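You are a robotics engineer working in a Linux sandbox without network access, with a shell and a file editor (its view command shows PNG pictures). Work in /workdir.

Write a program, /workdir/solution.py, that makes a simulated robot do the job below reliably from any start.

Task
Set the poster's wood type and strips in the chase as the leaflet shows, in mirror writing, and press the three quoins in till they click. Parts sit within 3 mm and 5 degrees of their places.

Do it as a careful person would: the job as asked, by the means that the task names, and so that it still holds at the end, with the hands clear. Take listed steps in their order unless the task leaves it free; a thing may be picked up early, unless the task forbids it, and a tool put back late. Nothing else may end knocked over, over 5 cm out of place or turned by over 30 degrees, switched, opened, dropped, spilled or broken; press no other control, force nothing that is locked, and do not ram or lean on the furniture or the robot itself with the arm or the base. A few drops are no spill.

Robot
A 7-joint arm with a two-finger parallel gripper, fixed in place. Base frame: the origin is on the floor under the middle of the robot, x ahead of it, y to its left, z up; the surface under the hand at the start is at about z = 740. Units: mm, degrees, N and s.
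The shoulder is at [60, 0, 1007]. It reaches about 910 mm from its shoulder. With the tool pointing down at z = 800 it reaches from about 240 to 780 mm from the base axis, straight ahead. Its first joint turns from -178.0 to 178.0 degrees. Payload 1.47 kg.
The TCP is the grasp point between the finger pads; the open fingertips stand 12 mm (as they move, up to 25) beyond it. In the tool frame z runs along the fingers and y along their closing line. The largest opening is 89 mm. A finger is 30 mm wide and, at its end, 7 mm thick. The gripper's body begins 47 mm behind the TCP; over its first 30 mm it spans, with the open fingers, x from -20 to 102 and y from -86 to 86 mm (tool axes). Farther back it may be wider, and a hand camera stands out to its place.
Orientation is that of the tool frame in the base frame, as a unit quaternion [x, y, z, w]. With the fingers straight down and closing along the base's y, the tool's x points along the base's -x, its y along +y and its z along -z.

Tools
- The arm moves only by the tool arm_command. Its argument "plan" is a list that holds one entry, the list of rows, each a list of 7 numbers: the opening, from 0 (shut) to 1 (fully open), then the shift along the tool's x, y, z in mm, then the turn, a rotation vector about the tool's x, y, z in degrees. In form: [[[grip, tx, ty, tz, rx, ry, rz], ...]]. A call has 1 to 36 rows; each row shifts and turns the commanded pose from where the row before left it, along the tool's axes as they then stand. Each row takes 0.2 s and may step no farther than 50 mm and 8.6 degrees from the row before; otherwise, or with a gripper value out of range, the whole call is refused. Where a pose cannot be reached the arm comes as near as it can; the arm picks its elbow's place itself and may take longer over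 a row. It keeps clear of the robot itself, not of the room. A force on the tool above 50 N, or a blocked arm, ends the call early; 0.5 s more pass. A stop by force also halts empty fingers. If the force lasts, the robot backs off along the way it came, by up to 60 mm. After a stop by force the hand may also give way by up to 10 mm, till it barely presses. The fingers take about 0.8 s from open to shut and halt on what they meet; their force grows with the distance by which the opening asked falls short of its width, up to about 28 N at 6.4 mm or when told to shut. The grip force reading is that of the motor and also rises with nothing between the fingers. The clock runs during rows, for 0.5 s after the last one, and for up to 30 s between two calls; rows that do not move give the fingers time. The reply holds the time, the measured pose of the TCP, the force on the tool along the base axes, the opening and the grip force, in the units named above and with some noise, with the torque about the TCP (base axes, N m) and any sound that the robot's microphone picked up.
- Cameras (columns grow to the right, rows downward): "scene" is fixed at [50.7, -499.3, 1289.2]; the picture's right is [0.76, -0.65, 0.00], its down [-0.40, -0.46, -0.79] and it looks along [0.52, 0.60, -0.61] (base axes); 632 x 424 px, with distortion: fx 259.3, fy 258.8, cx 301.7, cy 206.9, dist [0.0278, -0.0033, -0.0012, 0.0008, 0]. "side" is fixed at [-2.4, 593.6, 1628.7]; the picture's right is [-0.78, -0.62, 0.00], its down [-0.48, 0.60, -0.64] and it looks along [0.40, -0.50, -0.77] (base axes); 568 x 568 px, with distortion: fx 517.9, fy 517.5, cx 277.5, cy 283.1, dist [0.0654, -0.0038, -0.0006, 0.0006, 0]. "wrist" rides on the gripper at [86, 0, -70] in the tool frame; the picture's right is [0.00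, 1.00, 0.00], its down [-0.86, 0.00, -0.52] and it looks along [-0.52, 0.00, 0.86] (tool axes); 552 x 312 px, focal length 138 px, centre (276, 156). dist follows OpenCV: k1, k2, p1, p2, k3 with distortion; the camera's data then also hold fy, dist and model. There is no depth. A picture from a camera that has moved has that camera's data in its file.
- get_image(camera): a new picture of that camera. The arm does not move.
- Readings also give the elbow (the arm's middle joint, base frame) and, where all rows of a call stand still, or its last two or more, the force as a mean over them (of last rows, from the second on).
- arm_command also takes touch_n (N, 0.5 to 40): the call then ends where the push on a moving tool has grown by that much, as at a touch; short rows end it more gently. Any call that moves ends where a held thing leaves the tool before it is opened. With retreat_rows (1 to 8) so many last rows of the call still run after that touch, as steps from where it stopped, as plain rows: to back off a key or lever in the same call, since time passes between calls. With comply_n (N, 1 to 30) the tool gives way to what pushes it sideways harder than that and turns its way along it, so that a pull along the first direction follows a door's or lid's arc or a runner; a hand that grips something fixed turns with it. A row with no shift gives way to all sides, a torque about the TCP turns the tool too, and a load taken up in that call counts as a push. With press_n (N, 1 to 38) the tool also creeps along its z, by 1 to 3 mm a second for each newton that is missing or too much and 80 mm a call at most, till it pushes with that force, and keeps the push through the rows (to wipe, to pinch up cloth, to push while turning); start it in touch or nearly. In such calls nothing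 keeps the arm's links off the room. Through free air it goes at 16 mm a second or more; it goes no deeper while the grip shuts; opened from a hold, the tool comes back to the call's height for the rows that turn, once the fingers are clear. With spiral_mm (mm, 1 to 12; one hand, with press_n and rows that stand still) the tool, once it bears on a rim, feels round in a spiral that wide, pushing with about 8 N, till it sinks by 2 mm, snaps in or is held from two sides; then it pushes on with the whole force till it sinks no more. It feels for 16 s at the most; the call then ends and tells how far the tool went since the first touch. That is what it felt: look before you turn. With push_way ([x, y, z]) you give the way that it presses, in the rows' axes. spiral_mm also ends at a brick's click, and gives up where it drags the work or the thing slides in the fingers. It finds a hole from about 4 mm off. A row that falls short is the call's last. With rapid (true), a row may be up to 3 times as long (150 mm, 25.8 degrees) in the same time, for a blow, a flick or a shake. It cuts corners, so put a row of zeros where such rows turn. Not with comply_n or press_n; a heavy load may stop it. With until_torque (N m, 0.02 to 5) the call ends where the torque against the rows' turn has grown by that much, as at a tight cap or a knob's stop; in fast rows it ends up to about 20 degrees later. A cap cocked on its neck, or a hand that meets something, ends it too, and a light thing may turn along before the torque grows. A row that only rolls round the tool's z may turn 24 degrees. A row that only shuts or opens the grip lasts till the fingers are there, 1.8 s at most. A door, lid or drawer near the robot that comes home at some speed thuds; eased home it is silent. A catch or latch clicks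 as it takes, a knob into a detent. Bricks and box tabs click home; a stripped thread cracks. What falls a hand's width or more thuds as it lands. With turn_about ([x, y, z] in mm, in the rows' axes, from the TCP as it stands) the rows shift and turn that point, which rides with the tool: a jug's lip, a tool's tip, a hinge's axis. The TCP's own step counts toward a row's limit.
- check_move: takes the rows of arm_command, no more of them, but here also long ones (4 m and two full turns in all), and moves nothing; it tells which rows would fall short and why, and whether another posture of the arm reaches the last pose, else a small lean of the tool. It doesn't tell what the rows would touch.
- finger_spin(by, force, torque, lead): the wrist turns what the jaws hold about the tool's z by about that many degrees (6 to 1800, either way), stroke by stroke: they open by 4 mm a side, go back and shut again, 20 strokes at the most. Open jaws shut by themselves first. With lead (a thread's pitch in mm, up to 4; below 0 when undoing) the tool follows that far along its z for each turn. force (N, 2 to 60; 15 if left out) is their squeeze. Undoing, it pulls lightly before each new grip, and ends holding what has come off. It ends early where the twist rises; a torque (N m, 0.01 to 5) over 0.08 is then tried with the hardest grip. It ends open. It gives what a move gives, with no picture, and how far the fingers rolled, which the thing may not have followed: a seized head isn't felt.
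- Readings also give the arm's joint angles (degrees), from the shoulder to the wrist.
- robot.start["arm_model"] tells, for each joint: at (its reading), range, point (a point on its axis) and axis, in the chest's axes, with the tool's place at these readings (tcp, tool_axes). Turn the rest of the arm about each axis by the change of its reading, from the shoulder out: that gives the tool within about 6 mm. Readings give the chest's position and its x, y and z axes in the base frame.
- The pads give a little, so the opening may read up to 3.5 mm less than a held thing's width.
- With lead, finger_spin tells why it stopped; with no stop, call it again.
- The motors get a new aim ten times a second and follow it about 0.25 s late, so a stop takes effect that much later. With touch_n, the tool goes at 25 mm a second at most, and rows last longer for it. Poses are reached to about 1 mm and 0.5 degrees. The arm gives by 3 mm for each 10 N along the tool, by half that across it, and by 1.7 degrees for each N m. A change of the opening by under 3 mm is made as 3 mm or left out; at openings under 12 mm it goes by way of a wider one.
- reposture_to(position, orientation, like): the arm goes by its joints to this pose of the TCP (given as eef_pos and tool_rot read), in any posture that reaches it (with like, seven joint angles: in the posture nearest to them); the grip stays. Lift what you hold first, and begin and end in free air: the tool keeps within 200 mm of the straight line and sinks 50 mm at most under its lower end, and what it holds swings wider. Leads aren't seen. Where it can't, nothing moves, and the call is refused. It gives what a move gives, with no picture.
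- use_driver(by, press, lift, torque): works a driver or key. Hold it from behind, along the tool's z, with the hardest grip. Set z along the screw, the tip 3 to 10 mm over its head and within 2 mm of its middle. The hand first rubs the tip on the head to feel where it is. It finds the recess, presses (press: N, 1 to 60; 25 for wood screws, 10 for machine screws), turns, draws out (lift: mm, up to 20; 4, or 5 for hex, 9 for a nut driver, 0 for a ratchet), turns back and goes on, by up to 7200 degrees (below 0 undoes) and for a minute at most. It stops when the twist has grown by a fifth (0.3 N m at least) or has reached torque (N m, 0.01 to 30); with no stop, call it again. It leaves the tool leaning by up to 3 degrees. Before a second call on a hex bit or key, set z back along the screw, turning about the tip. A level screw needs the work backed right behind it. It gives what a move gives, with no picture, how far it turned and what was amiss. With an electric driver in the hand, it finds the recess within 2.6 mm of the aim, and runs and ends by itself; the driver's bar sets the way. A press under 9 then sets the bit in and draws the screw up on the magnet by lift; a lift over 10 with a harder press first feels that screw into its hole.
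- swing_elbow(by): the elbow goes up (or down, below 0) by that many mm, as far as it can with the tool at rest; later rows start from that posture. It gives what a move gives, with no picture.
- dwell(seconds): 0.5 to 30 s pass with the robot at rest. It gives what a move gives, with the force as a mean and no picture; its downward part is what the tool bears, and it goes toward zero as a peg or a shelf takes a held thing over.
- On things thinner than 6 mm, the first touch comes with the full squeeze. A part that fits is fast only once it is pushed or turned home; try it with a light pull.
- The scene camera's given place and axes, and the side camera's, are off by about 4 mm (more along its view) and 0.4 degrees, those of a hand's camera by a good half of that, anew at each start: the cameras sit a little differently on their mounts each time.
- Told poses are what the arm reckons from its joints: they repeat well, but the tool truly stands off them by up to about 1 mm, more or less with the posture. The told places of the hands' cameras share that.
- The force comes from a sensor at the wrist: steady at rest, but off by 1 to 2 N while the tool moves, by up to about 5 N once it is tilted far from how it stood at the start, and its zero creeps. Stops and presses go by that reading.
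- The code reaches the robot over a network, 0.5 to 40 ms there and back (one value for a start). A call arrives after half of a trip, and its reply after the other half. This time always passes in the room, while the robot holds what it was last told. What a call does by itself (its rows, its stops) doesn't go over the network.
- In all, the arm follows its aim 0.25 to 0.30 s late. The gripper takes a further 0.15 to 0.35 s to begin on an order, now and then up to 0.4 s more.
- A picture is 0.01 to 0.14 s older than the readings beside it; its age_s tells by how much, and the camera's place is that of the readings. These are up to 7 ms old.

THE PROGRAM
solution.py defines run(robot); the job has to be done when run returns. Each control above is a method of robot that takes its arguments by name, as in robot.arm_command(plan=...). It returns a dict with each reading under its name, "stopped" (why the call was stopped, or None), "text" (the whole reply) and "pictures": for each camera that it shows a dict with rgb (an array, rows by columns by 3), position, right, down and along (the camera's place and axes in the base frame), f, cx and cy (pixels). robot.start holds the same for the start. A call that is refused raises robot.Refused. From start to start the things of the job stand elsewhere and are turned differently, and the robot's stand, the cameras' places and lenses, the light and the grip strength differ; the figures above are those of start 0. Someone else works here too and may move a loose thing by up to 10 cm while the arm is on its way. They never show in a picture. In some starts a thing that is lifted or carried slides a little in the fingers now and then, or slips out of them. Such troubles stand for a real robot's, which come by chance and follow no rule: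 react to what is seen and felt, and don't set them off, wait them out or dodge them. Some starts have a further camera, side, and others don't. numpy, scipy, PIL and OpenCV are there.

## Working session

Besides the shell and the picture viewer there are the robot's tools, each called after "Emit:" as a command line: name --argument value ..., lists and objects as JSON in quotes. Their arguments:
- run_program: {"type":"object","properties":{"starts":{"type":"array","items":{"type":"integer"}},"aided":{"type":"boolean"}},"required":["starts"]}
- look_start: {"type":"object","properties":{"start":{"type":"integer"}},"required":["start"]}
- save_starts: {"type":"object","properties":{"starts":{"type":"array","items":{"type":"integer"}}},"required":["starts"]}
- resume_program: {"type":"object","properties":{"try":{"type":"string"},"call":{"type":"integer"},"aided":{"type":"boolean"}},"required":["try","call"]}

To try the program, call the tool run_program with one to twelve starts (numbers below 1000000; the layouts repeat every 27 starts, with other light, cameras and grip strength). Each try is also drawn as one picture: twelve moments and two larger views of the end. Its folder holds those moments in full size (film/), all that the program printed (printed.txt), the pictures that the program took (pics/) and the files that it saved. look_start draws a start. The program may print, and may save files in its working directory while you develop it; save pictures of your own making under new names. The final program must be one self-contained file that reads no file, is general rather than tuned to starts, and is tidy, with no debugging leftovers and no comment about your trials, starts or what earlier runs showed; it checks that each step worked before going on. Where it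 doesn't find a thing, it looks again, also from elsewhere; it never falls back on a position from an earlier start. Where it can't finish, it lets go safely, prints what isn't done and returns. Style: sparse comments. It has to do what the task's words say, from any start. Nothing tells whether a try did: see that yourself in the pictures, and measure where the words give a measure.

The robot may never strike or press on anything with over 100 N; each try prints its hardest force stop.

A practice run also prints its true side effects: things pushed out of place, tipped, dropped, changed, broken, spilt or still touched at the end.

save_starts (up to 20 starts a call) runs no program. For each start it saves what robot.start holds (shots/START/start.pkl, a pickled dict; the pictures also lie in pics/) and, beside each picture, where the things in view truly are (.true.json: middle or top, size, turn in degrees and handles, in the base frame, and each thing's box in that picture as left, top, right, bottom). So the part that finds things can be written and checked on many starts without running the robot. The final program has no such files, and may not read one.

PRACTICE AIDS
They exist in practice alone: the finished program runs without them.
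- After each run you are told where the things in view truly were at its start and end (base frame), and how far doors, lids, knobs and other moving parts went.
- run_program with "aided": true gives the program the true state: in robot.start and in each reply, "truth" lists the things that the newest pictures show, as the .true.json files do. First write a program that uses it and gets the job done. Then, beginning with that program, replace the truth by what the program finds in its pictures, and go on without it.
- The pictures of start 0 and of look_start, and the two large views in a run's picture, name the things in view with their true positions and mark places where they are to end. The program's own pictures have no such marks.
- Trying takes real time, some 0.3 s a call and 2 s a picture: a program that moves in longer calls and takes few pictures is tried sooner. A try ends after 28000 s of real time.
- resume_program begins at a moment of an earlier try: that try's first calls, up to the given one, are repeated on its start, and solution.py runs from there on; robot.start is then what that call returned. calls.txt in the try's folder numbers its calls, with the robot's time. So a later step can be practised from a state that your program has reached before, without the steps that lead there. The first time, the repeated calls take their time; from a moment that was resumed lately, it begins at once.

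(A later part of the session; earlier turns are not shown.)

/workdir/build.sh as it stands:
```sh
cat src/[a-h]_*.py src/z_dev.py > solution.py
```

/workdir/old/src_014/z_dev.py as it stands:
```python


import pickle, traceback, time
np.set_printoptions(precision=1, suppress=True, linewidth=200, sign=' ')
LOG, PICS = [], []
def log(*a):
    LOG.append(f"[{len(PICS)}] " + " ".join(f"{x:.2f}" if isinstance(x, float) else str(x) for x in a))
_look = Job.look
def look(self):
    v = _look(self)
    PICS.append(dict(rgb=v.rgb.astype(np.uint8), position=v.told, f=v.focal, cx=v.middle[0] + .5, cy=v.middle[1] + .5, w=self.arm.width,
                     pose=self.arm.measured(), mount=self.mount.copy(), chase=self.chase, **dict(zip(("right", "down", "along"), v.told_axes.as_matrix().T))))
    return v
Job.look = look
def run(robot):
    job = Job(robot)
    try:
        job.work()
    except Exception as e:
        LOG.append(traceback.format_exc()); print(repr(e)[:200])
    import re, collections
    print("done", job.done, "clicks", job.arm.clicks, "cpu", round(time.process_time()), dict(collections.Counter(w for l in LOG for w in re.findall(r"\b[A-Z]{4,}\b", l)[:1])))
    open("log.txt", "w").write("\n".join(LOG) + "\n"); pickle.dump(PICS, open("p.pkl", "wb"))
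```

```bash
cd /workdir && cat src/e_plan.py src/f_bench.py src/z_dev.py; sed -n 270,285p runs/021_start60/calls.txt; grep -n "\[\(49\|50\|51\)|" runs/021_start60/log.txt | head -20
```

```text
FRAME = np.array([[x, y, 1] for x in np.linspace(-1, 1, 5) for y in np.linspace(-1, 1, 7) if 1 in (abs(x), abs(y))])
WRIST_POINTS = np.array([[*(52 * unit(angle)), z] for z in range(-320, -100, 24) for angle in range(0, 360, 30)])
# A finger's section: distance from its pad, and from its tip.
FINGER = [(0, 0), (7, 0), (0, 9), (7, 9), (14.5, 9), (0, 22), (7, 22), (14.5, 22)]
LEANS = sorted(((pitch, roll) for pitch in range(-15, 51, 5) for roll in range(-12, 13, 4)),
               key=lambda lean: abs(lean[0]) + 3 * abs(lean[1]))
TILTS = sorted(product(range(-12, 49, 12), range(-48, 49, 12)), key=np.linalg.norm)
# Where to grip, as a share of the part's length, and how much wider than the part to open.
STANCES = [(0, 10), (0, 5), (0.2, 10), (-0.2, 10), (0.2, 5), (-0.2, 5)]
# How far down a part's sides the fingertips reach: deep to carry it, shallow to set it between its neighbours.
DEEP, MEDIUM, SHALLOW = 13.5, 9.0, 4.8
# Heights: of the fingertips over the chase's floor before a part is lowered, and of the TCP over the table on its way.
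OVER_FORME, TRAVEL = 45.0, 80.0


def hand_points(opening):
    """Points on the fingers, their knuckles, the gripper's body, the camera and the wrist, in the tool frame."""
    half, knuckle = opening / 2, 76 + opening / 9
    sections = [(0, 15, half + 8, finger_length(opening)), (0, 18, half + 18, 0), (0, 20, half + 32, -24),
                (0, 20, knuckle, -47), (0, 20, knuckle, -72), (0, 38, 58, -80), (-10, 52, 55, -103), (-10, 52, 55, -145),
                (86, 18, 18, -50), (86, 18, 18, -70), (80, 24, 18, -92), (60, 20, 12, -115)]
    return np.vstack([WRIST_POINTS] + [FRAME * size + [x, 0, 0] for x, *size in sections])


def in_reach(pose):
    if abs(pose[3] - azimuth(pose)) > 167:
        return False
    fingers = attitude(pose).apply([0, 0, 1])
    wrist = pose[:3] - WRIST * fingers - SHOULDER
    along = wrist @ fingers
    across = np.linalg.norm(wrist - along * fingers)
    return np.hypot(across - 76, along) < 641 and across > 200


def leaflet_gap(leaflet, points):
    x, y, z = np.moveaxis(to_local(leaflet, points), -1, 0)
    front = (z * LEAFLET_LEAN - x) / np.hypot(1, LEAFLET_LEAN)
    return np.max([front, np.abs(y) - LEAFLET_WIDTH / 2, z - LEAFLET_HEIGHT, x - 200], 0).min()


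def camera_pose(point, heading, pitch):
    """The pose that brings the wrist camera to a point."""
    return make_pose(point - attitude([0, 0, 0, heading, pitch, 0]).apply(CAMERA), heading, pitch)


class Grip:
    """How the fingers stand on a part: turn from its x, shift along the pads, lean, spare opening and depth."""

    def __init__(self, kind, turn, shift=0.0, lean=(0, 0), spare=10.0, depth=SHALLOW):
        self.kind, self.turn, self.shift, self.lean, self.spare = kind, turn, shift, lean, spare
        self.width = kind.size[0 if abs(wrap(turn, 180)) > 45 else 1]
        self.span = np.abs(unit(turn + 90)) @ kind.size[:2]
        self.opening = self.span + spare
        self.fingers = np.array([[x, side * (self.opening / 2 + y), finger_length(self.opening) - z]
                                 for x in np.linspace(-15, 15, 7) for y, z in FINGER for side in (-1, 1)])
        self.depth = 0.0
        deepest = self.lowest(self.pose(np.zeros(4))) - 1.5
        self.least_depth = min(SHALLOW if lean == (0, 0) and turn % 180 == 0 else 6.5, deepest)
        self.depth = np.clip(depth, self.least_depth, deepest)

    def pose(self, place):
        heading = place[3] + self.turn
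        pose = make_pose([*(place[:2] + self.shift * unit(heading)), place[2] + self.kind.size[2] - self.depth],
                         heading, *self.lean)
        pose[:3] -= attitude(pose).apply([0, 0, finger_length(self.width)])
        return pose

    def lowest(self, pose):
        return tool_points(pose, self.fingers)[:, 2].min()

    def has_room(self, place, others):
        points = tool_points(self.pose(place), self.fingers)
        return not any(np.any((other.gap_to(points) < 1.5) & (points[:, 2] < other.place[2] + other.kind.top + 1.5))
                       for other in others)

    def holds(self, opening):
        return self.width - 4 < opening < self.span + (2.5 if self.lean[1] == 0 else 7)


class Trouble(Exception):
    """The job cannot go on."""


class Lost(Exception):
    """A part is not where it was expected, or has left the fingers."""

    def __init__(self, part):
        self.part = part


class Bench:
    """Moves over the table and keeps track of what lies on it."""

    def __init__(self, robot):
        self.robot, self.arm = robot, Arm(robot)
        self.mount, self.camera_offsets = np.zeros(6), []
        self.table = 740.0
        self.chase = self.leaflet = self.area = None
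        self.slots, self.done = forme(), 0
        self.loose, self.mirages, self.drags = [], [], set()
        self.views, self.close = [], []
        self.held = None

    def move(self, *goals, **options):
        arrived = self.arm.move(*goals, **options)
        if self.held and not self.held.grip.holds(self.arm.width):
            log("  SLIP", self.arm.width, self.arm.pose)
            self.held.part.place[:3] = *self.arm.pose[:2], self.table + 4
            raise Lost(self.held.part)
        return arrived

    def is_free(self, pose, opening=OPEN):
        if not in_reach(pose):
            return False
        points = np.vstack([hand_points(opening), *([self.held.corners] if self.held else [])])
        return self.leaflet is None or leaflet_gap(self.leaflet, tool_points(pose, points)) > 6

    def handiest(self, poses):
        return min(poses, key=lambda pose: (not self.is_free(pose), abs(pose[3] - self.arm.pose[3])))

    def route(self, goal):
        """Stops on a way to the goal that leads above the parts and round the leaflet."""
        start, end = (raised(pose, max(pose[2], self.table + TRAVEL)) for pose in (self.arm.pose, goal))
        opening = self.arm.width if self.held else self.arm.opening
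        away = np.r_[-unit(0 if self.leaflet is None else self.leaflet[3]), 0, 0, 0, 0]
        routes = [[start, start + first * away, end + last * away, end] for first, last in sorted(
            ((a, b) for a in range(0, 301, 50) for b in range(0, 301, 50)), key=sum)]

        def blocked(route):
            return sum(not self.is_free(a + (b - a) * t, opening) for a, b in zip(route, route[1:])
                       for t in np.linspace(0, 1, int(np.linalg.norm(b - a) / 20) + 2))

        route = next((route for route in routes if not blocked(route)), None) or min(routes, key=blocked)
        stops = [self.arm.pose, *route, goal]
        return [b for a, b in zip(stops, stops[1:]) if (a != b).any()] + [goal]

    def straighten(self):
        """Bring the arm back into its plain posture, well away from everything."""
        angle = azimuth(self.arm.pose)
        self.move(*self.route(make_pose([*(SHOULDER[:2] + 450 * unit(angle)), self.table + 190], angle)))
        self.arm.untwist()

    def travel(self, goal):
        for _ in range(3):
            if self.move(*self.route(goal)):
                return
            log("  HALTED", self.arm.reading["stopped"], self.arm.pose, goal)
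            self.move(raised(self.arm.pose, self.arm.pose[2] + 30), step=10)
            self.straighten()
        raise Trouble("the arm was stopped on its way")

    def look_from(self, pose):
        if not self.held:
            self.arm.opening = OPEN
            if self.arm.twist > 55:
                self.straighten()
        self.travel(pose)
        if not self.held and self.arm.width < OPEN - 3:
            self.arm.set_opening(OPEN)
        picture = self.robot.get_image(camera="wrist")["pictures"]["wrist"]
        # The camera's told place and the tool's differ by a steady offset; go by the tool's.
        self.camera_offsets.append(picture["position"] - tool_points(self.arm.measured(), CAMERA))
        return View(picture, picture["position"] - np.mean(self.camera_offsets, 0), self.arm.width, self.mount)

    def overlook(self, point, pitch, height=255):
        """A view from above a point, or from nearer by where the hand cannot get there."""
        angle = azimuth(point)
        poses = (camera_pose([*(point[:2] - back * unit(angle)), self.table + height], angle, pitch)
                 for back in range(0, 201, 40))
        pose = next(filter(self.is_free, poses), None)
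        return None if pose is None else self.look_from(pose)

    def over_chase(self, x, y, z, heading):
        return make_pose(to_world(self.chase, [x, y, z]), self.chase[3] + heading)

    def in_chase(self, place):
        return self.chase is not None and np.all(np.abs(to_local(self.chase, place[:3])[:2]) < (-LEFT, HEAD))

    def confirm_chase(self, guess):
        """Look for the chase from above a guess. Returns the view if it is there."""
        view = self.overlook(guess[:2] - 50 * unit(azimuth(guess)), 22, 270)
        place = None if view is None else spot_chase(view, self.table)[1]
        if place is not None:
            place, _, share = fit([view], CHASE_EDGES, place, (7, 5, 3, 2), free=(0, 1, 2, 3))
            if share > 0.35:
                self.chase = np.array([*place[:2], self.table + CHASE_HEIGHT, place[3]])
                return view
        return None

    def find_chase(self):
        high = []
        for angles, radius in (((5, 45), 360), ((25, -30, 80), 420)):
            for angle in angles:
                point = [*(SHOULDER[:2] + radius * unit(angle)), self.table + 390]
                high.append(self.look_from(camera_pose(point, angle, 34)))
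            for score, place in sorted((spot_chase(view, self.table) for view in high), key=lambda s: -s[0])[:2]:
                if place is not None:
                    self.find_leaflet(high, place)
                    view = self.confirm_chase(place)
                    if view:
                        return high, view
        raise Trouble("the chase was not found")

    def find_leaflet(self, views, chase):
        self.leaflet = max((spot_leaflet(view, chase) for view in views), key=lambda s: s[0])[1]
        if self.leaflet is None:
            raise Trouble("the leaflet was not found")

    def feel_floor(self):
        arm, heights = self.arm, []
        arm.opening = 0
        for x in (-25, 25):
            above = make_pose(to_world(self.chase, [x, 10, finger_length(0) - CHASE_DEPTH + 6]), azimuth(self.chase))
            if heights:
                arm.move(raised(arm.pose, above[2]), above)
            else:
                self.travel(above)
            if arm.move(raised(above, above[2] - 12), step=0.5, touch_n=2.5):
                raise Trouble("the chase's floor was not felt")
            heights.append(arm.pose[2] - finger_length(0))
        arm.move(raised(arm.pose, arm.pose[2] + 30))
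        self.chase[2] = np.mean(heights) + CHASE_DEPTH
        self.table = self.chase[2] - CHASE_HEIGHT

    def calibrate(self):
        """Find the chase and the leaflet, and how the camera really sits on the hand."""
        for _ in range(2):
            high, overview = self.find_chase()
            self.feel_floor()
            views = [overview]
            for turn, side, height in ((0, 55, 85), (-130, 0, 110), (0, -55, 120), (130, 0, 90)):
                point = self.chase[:2] + side * unit(self.leaflet[3] + 90)
                pose = make_pose([*point, self.chase[2] + height], azimuth(point) + turn)
                if self.is_free(pose):
                    views.append(self.look_from(pose))
            chase, mount, _ = fit(views[:1], CHASE_EDGES, self.chase, (4, 3), mount=self.mount)
            chase, mount, share = fit(views, CHASE_EDGES, chase, (7, 5, 4, 3, 2, 2), mount=mount)
            log("chase", chase, mount, share, "offset", np.mean(self.camera_offsets, 0))
            if share > 0.38:
                self.chase, self.mount = chase, mount
                for view in high:
                    view.set_mount(mount)
                self.find_leaflet(high, chase)
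                log("leaflet", self.leaflet)
                return
        raise Trouble("the chase's edges were not clear enough to go by")

    def look_at_chase(self, choose_pose):
        """A close view, in which the chase is measured anew."""
        for least in (0.42, 0.3, 0.2):
            view = self.look_from(choose_pose())
            stayed = fit([view], CHASE_EDGES, self.chase, (4, 3, 2), trust=3)
            moved = fit([view], CHASE_EDGES, self.chase, (9, 5, 3, 2))
            log("  SHIFTED", moved[0] - self.chase, stayed[2], moved[2]) if moved[2] > stayed[2] + 0.15 else None
            place, _, share = moved if moved[2] > stayed[2] + 0.15 else stayed
            if share > least:
                self.chase = place
                return view
            log("  RECHASE", share)
            self.confirm_chase(self.chase)
        raise Trouble("the chase is no longer in sight")

    def set_parts(self):
        return [Part(slot.kind, compose(self.chase, slot.place)) for slot in self.slots[:self.done]]

    def obstacles(self, part):
        return [other for other in self.loose + self.set_parts() + walls(self.chase) if other is not part]

    def wanted(self):
        return [slot.kind for slot in self.slots[self.done:]]

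    def note_parts(self, view, centre, radius, kinds, floor):
        """Add what a view shows to the loose parts, and keep the best sightings of each kind."""
        in_place = self.set_parts()
        found = [part for kind in dict.fromkeys(kinds) for part in scan(view, kind, centre, radius, floor)
                 if leaflet_gap(self.leaflet, part.place[:3] + [0, 0, kind.top]) > 14
                 and not any(part.overlaps(other) for other in in_place)
                 and not any(part.overlaps(other) for other in self.mirages if other.kind is kind)]
        self.loose = distinct(self.loose + found, self.wanted())

    def survey(self, thorough=False):
        """Look over the table for the parts that are still wanted."""
        spots = [(700, 24, 24), (540, 34, 20), (430, 42, 0), (420, 0, 0), (430, -42, 0), (540, -34, 20), (700, -28, 24)]
        if thorough:
            spots = [(660, -44, 24), (640, -20, 24), (480, -58, 10), (480, -26, 10), (380, -24, 0), (460, 0, 10),
                     (380, 24, 0), (480, 26, 10), (480, 58, 10), (640, 16, 24), (660, 40, 24)]
        if azimuth(self.arm.pose) * spots[0][1] < azimuth(self.chase) * spots[0][1]:
            spots.reverse()
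        self.views = []
        for radius, turn, pitch in spots:
            way = unit(azimuth(self.chase) + turn)
            view = self.overlook(SHOULDER[:2] + radius * way, pitch)
            if view:
                self.views.append(view)
                self.note_parts(view, view.position[:2] + (4 * pitch - 45) * way, 240, self.wanted(), self.table + 4)
        self.leaflet = centre_leaflet(self.views, self.leaflet)
        log_survey(self)

    def count(self, kind):
        return sum(part.kind is kind for part in self.loose)

    def search(self, part):
        """Look afresh round the place where a part was last, and then on top of the forme."""
        self.loose = [other for other in self.loose if other is not part]
        centre, known, views = part.place[:2], self.count(part.kind), []
        for inward in (50, -40, 140):
            view = self.count(part.kind) == known and self.overlook(centre - inward * unit(azimuth(centre)), 22, 235)
            if view:
                views.append(view)
                self.note_parts(view, centre, 170, self.wanted(), self.table + 4)
        if self.count(part.kind) == known:
            for view in views:
                self.note_parts(view, self.chase[:2], 130, [part.kind], self.chase[2] + 5)
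        for other in self.loose:
            if other.kind is part.kind and other.overlaps(part):
                other.bumps = part.bumps
        log("  SEARCH", len(views), [(o.place, round(o.score, 2)) for o in self.loose if o.kind is part.kind])

    def floor_under(self, views, kind, place):
        """The chase's floor, a wooden tray's or the grey table, going by the colour round the part."""
        if self.in_chase(place):
            return self.chase[2] - CHASE_DEPTH
        return self.table + (0 if greyness(views, Part(kind, place).ring()) > 0.4 else 4)

    def measure(self, views, part):
        """The part's place by its edges in two views, and the share of them that agree."""
        place, _, share = fit(views, part.kind.outlines, part.place, (4, 3, 2), free=(0, 1, 2, 3))
        floor = self.floor_under(views, part.kind, place)
        log("  z", part.kind.name, round(place[2] - floor, 1), round(floor - self.table), round(share, 2)) if abs(place[2] - floor) > 2 else None
        if place[2] - floor < 4.5:
            place, _, share = fit(views, part.kind.outlines, [*place[:2], floor, place[3]], (3, 2))
        return place, share

    def close_views(self, part, pose):
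        """Two views of a part, if possible with the hand turned as for a pose."""
        back, angle = 22 if part.kind.size[0] > 100 else 62, azimuth(part.place)
        poses = [] if pose is None else [pose + [*(-aside * unit(pose[3])), up, 0, 0, 0] for aside, up in (
            (0, 58), (back, 36), (back / 2, 36), (50, 70), (-25, 90), (80, 90), (0, 95))]
        poses += [camera_pose(part.place[:3] + [*(-away * unit(angle + turn)), 175], angle, 35)
                  for away in (40, 80, 120) for turn in (-40, 40)]
        poses = sorted(filter(self.is_free, poses), key=lambda p: not would_see(p, part.corners(part.kind.top, 7)))
        return [self.look_from(pose) for pose in poses[:2]]

    def recognise(self, views, kind, near):
        """A part of this kind by a place, if both its looks and its edges agree."""
        sightings = [seen for view in views for seen in scan(view, kind, near[:2], 16, near[2])]
        if not sightings:
            return None
        seen = max(sightings, key=lambda p: p.score)
        place, share = self.measure(views, seen)
        log("  seen", kind.name, place, round(seen.score, 2), round(share, 2), place - near)
        return Part(kind, place, seen.score + 0.1) if share > max(0.55, 2.2 - 2 * seen.score) else None

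    def inspect(self, part, pose):
        """Make sure what a part is, and measure it and its nearest neighbours."""
        views = self.close = self.close_views(part, pose)
        near = distinct(filter(None, (self.recognise(views, kind, part.place) for kind in dict.fromkeys(self.wanted()))))
        near = [seen for seen in near if not any(seen.overlaps(other) for other in self.set_parts())]
        if not near:
            self.mirages.append(Part(part.kind, part.place))
            raise Lost(part)
        seen = max(near, key=lambda p: (p.kind is part.kind, p.overlaps(part)))
        log("  RIVAL", seen.kind.name) if seen.kind is not part.kind else None
        seen.place[3] = part.place[3] + wrap(seen.place[3] - part.place[3], seen.kind.period)
        part.kind, part.place, part.score = seen.kind, seen.place, seen.score
        self.loose = [other for other in self.loose if other is part or not other.overlaps(part)]
        for other in self.loose:
            if other is not part and other.gap_to(part.body()).min() < 26:
                place, share = self.measure(views, other)
                if share > 0.6 and np.linalg.norm(place[:3] - other.place[:3]) < 8:
                    other.place = place


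import pickle, traceback, time, re, collections
np.set_printoptions(precision=1, suppress=True, linewidth=200, sign=' ')
LOG, PICS, JOBS, CALLS, TRUTH = [], [], [], [0], [None]
def log(*a):
    LOG.append(f"[{len(PICS)}|{CALLS[0]}] " + " ".join(f"{x:.2f}" if isinstance(x, float) else str(x) for x in a))
def log_reading(arm):
    r = arm.reading
    if r.get("heard"): log("  heard" if r["heard"] == "snap" else "  NOISE", r["heard"])
    if r["stopped"] and "as much as was asked" not in r["stopped"]: log("  STOP", r["stopped"], r["gripper_width"])
def log_survey(self):
    missing = [k.name for k in self.wanted()]
    for p in self.loose: missing.remove(p.kind.name)
    log("survey" if self.area is None and len(self.views) < 8 else "SURVEY", len(self.views), "missing", missing, *(f"{p.kind.name}:{p.score:.2f}" for p in self.loose if p.score < 0.8))
def log_hand(self):
    grip, pose, view = self.held.grip, self.arm.measured(), self.last_view
    top = tool_points(pose, [-grip.shift, 0, finger_length(grip.width) - grip.depth])
    expected = np.array([*top[:2], top[2] - grip.kind.size[2], pose[3] - grip.turn])
    place, _, share = fit([view], grip.kind.outlines, expected, (4, 3, 2))
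    PICS[-1].update(held=grip.kind.name, expected=expected)
    log("  hand", to_local([*expected[:3], pose[3]], place[:3])[:2], round(place[3] - expected[3], 1), round(share, 2), self.arm.width)
_look, _init = Bench.look_from, Bench.__init__
def look_from(self, pose):
    v = self.last_view = _look(self, pose)
    PICS.append(dict(rgb=v.rgb.astype(np.uint8), position=v.told, f=v.focal, cx=v.middle[0] + .5, cy=v.middle[1] + .5, w=self.arm.width, truth=TRUTH[0],
                     pose=self.arm.measured(), joints=self.arm.reading["joint angles"], mount=self.mount.copy(), chase=self.chase, **dict(zip(("right", "down", "along"), v.told_axes.as_matrix().T))))
    return v
Bench.look_from = look_from
def init(self, robot):
    _init(self, robot); JOBS.append(self)
Bench.__init__ = init
class Spy:
    def __init__(self, robot): self.r, self.start, self.Refused = robot, robot.start, robot.Refused
    def __getattr__(self, name):
        def call(**kw):
            out = getattr(self.r, name)(**kw); CALLS[0] += 1
            if name == "get_image": TRUTH[0] = out.get("truth")
            return out
        return call
def judge(job):
    T = TRUTH[0]
    if not T: return
    ch = [t for t in T if "chase" in t["name"]][0]; c = np.array([*ch["centre"][:2], 761, ch["yaw"]], float); c[3] += wrap(job.chase[3] - c[3]); rows = []
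    for s in job.slots[:job.done]:
        key = {"hare": "hare cut", "long strip": "long furn", "dark strip": "dark furn"}.get(s.kind.name, f"letter {s.kind.name.lower()} ")
        c2 = [(np.r_[to_local(c, t["centre"])[:2] - s.place[:2], wrap(t["yaw"] - c[3] - s.place[3], s.kind.period), t["tilt"], t["foot_top_z"][0] - 745]) for t in T if key in t["name"]]
        if c2: rows.append(min(c2, key=lambda o: np.hypot(*o[:2]))); log("truth", s.kind.name, rows[-1])
    if rows: print(len(rows), "u v yaw tilt z min", np.min(rows, 0), "max", np.max(rows, 0))
_run = run
def run(robot):
    try:
        _run(Spy(robot))
        judge(JOBS[0])
    except Exception as e:
        LOG.append(traceback.format_exc()); print("CRASH", repr(e)[:200])
    job = JOBS[0]
    print("done", job.done, "clicks", job.arm.clicks, "cpu", round(time.process_time()), dict(collections.Counter(w for l in LOG for w in re.findall(r"\b[A-Z]{4,}\b", l)[:1])))
    open("log.txt", "w").write("\n".join(LOG) + "\n"); pickle.dump(PICS, open("p.pkl", "wb"))
270 437.5 s arm_command
271 439.4 s arm_command
272 440.6 s arm_command
273 441.1 s arm_command
274 444.4 s arm_command
275 445.6 s arm_command
276 446.6 s arm_command
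277 447.6 s arm_command
278 449.8 s arm_command
279 449.8 s get_image
280 462.1 s arm_command
281 462.1 s get_image
282 463.5 s arm_command
283 463.5 s get_image
284 475.2 s arm_command
285 476.2 s arm_command
80:[50|268]   seen O [ 821.5  394.1  739.7   28.1] 0.85 0.95 [ 3.7 -1.  -4.   1.1]
81:[50|268]   seen D [ 821.7  394.3  739.7  208.3] 0.72 0.54 [  3.9  -0.9  -4.  181.3]
82:[50|268]   rest [ 694.4  233.6  743.7   75. ] 0.07
83:[50|271]   grip 0 0.00 (35, -12) 5 6.26 w 44.90 [ 0.1  0.3  0.1  0.1  0.1  0.1]
84:[50|273]   STOP stopped in row 1: the held thing left the tool; the commanded pose is now the measured one 33.10
85:[50|273]   SLIP 33.10 [807.2 392.2 811.9  28.1  35.  -12. ]
86:[50|273]   LOST O
87:[51|279]   SEARCH 1 [(array([ 803. ,  356.4,  743.7,  171. ]), np.float64(0.88))]
88:[51|279] O [ 803.   356.4  743.7  171. ]
```

Emit:
resume_program --try "021_start60" --call 279 --aided true

```text
start 60: the program ran to its end; ended at 599 s after 65 calls; force stops 0; side effects: none; picture: runs/023_start60/film.png
truly, at the start (base frame, mm): poster chase middle [551.0, 113.0, 750.0], turned 164.0 degrees; poster letter o block middle [822.0, 394.0, 752.0], turned 28.0 degrees; poster letter p block middle [569.0, 407.0, 756.0], turned -1.0 degrees; poster letter e block middle [494.0, 367.0, 756.0], turned 115.0 degrees; poster letter n block middle [406.0, 563.0, 752.0], turned -87.0 degrees; hare cut block middle [606.0, 512.0, 756.0], turned 100.0 degrees; poster letter s block middle [506.0, 475.0, 756.0], turned 145.0 degrees; poster letter t block middle [419.0, 397.0, 756.0], turned 158.0 degrees; poster letter u block middle [617.0, 417.0, 756.0], turned 91.0 degrees; poster letter d block middle [421.0, 332.0, 756.0],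 turned 166.0 degrees; poster letter i block middle [438.0, 460.0, 756.0], turned 77.0 degrees; poster letter o block middle [655.0, 326.0, 756.0], turned -19.0 degrees; long furniture strip middle [860.0, -203.0, 748.0], turned -65.0 degrees; long furniture strip middle [508.0, -215.0, 752.0], turned -98.0 degrees; dark furniture strip middle [633.0, -183.0, 752.0], turned -91.0 degrees; dark furniture strip middle [459.0, -184.0, 752.0], turned -91.0 degrees
truly, at the end (base frame, mm): poster chase middle [551.0, 113.0, 750.0], turned 164.0 degrees; poster letter o block middle [625.0, 103.0, 757.0], turned -16.0 degrees; poster letter p block middle [516.0, 81.0, 757.0], turned 164.0 degrees; poster letter e block middle [542.0, 74.0, 757.0], turned 164.0 degrees; poster letter n block middle [569.0, 66.0, 757.0], turned 164.0 degrees; hare cut block middle [606.0, 55.0, 757.0], turned 164.0 degrees; poster letter s block middle [506.0, 475.0, 756.0], turned 145.0 degrees; poster letter t block middle [419.0, 397.0, 756.0], turned 158.0 degrees; poster letter u block middle [617.0, 417.0, 756.0], turned 92.0 degrees; poster letter d block middle [421.0, 332.0, 756.0], turned 166.0 degrees; poster letter i block middle [438.0, 460.0, 756.0], turned 77.0 degrees; poster letter o block middle [487.0, 89.0, 757.0], turned -16.0 degrees; long furniture strip middle [860.0, -203.0, 748.0], turned -65.0 degrees; long furniture strip middle [540.0, 43.0, 753.0], turned -16.0 degrees; dark furniture strip middle [633.0, -183.0, 752.0], turned -91.0 degrees; dark furniture strip middle [644.0, 77.0, 753.0], turned 74.0 degrees
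stop
8 u v yaw tilt z min [-0.1 -1.8  0.1  0.   0. ] max [ 2.  -0.1  0.1  0.   0. ]
done 9 clicks 0 cpu 56 {'DRAG': 1, 'POSTURE': 1, 'SHIFTED': 1}
```

```bash
cd /workdir && cat runs/023_start60/log.txt | head -70
```

```text
[7|14] survey 7 missing []
[7|14] O [ 800.5  356.4  743.7  171. ]
[9|18]   seen O [ 804.4  355.9  739.7  170.1] 0.87 1.00 [ 3.9 -0.5 -4.  -0.9]
[9|18]   seen D [ 804.   356.   739.7  349.3] 0.73 0.60 [  3.4  -0.4  -4.  178.3]
[9|20]   DRAG [-29.5   5.2   0.    0. ] [799.6 355.9 786.8  85.4   0.  -36. ] [-0.   0.  -1.2 -0.  -0.   0. ] [-1.  -0.2  1.3]
[9|21]   pressing [-1.4 -0.7  3.4]
[9|22]   dragged [-29.5   5.2   0.    0.    0.    0. ] [ 0.4 -0.2  3.3]
[9|23] O [ 774.9  361.1  739.7  170.1]
[11|27]   seen O [ 775.2  360.2  739.7  169.9] 0.91 1.00 [ 0.3 -0.9  0.  -0.2]
[11|27]   seen D [ 775.6  360.1  739.7  170.1] 0.75 0.53 [ 0.7 -0.9  0.   0. ]
[11|27]   rest [ 478.4 -150.4  743.7   90. ] 0.06
[11|30]   grip 180 -6.40 (25, 0) 10 13.50 w 42.10 [-0.5 -0.1  0.3  0.   0.1 -0.1]
[11|34]   down [ 0.   0.   0.2  0.   0.   0. ]
[11|36] O [ 478.4 -150.4  743.7   90. ]
[11|38]   POSTURE [67.7, -13.6, -81.8, 124.7, -16.0, 58.2, 12.4] [-11.2, -1.6, -6.4, 125.1, -0.2, 56.5, 0.2] [-1.2  0.3  0.4 -0.2 -0.   0. ]
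[13|42]   seen O [ 477.2 -150.3  743.7   90. ] 0.96 1.00 [-1.3  0.1  0.  -0. ]
[13|42]   seen D [ 477.2 -150.8  743.7   90.3] 0.82 0.50 [-1.3 -0.4  0.   0.3]
[13|45]   grip 180 0.00 (0, 0) 10 13.50 w 42.10 [-0.2 -0.4 -0.2  0.1 -0.  -0.2]
[14|48]   hand [-0.3 -0.3] 0.20 0.85 42.10
[14|50]   stage 0.00 42.10
[14|57]   feel [ 1.2 -0.8 -0.1  0.9] 2
[14|61]   feel [-1.2 -1.2 -0.1  0.8] 2
[15|65]   SHIFTED [ 0.3  0.3  0.  -0.1] 0.55 0.72
[15|65]   set O [ 1.7 -1.   0.2] 1.00
[15|65] truth dark strip [ 1.  -1.6  0.1  0.   0. ]
[15|65] truth long strip [ 2.  -0.1  0.1  0.   0. ]
[15|65] truth hare [-0.1 -0.4  0.1  0.   0. ]
[15|65] truth N [-0.  -0.7  0.1  0.   0. ]
[15|65] truth E [ 0.1 -0.9  0.1  0.   0. ]
[15|65] truth P [ 0.6 -0.5  0.1  0.   0. ]
[15|65] truth O [ 0.7 -0.1  0.1  0.   0. ]
[15|65] truth O [ 1.9 -1.8  0.1  0.   0. ]
```

```bash
cd /workdir && sh build.sh && python -c "import ast;ast.parse(open('solution.py').read())" && tail -3 solution.py && cp -r src old/src_024
```

```text
    job = JOBS[0]
    print("done", job.done, "clicks", job.arm.clicks, "cpu", round(time.process_time()), dict(collections.Counter(w for l in LOG for w in re.findall(r"\b[A-Z]{4,}\b", l)[:1])))
    open("log.txt", "w").write("\n".join(LOG) + "\n"); pickle.dump(PICS, open("p.pkl", "wb"))
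```

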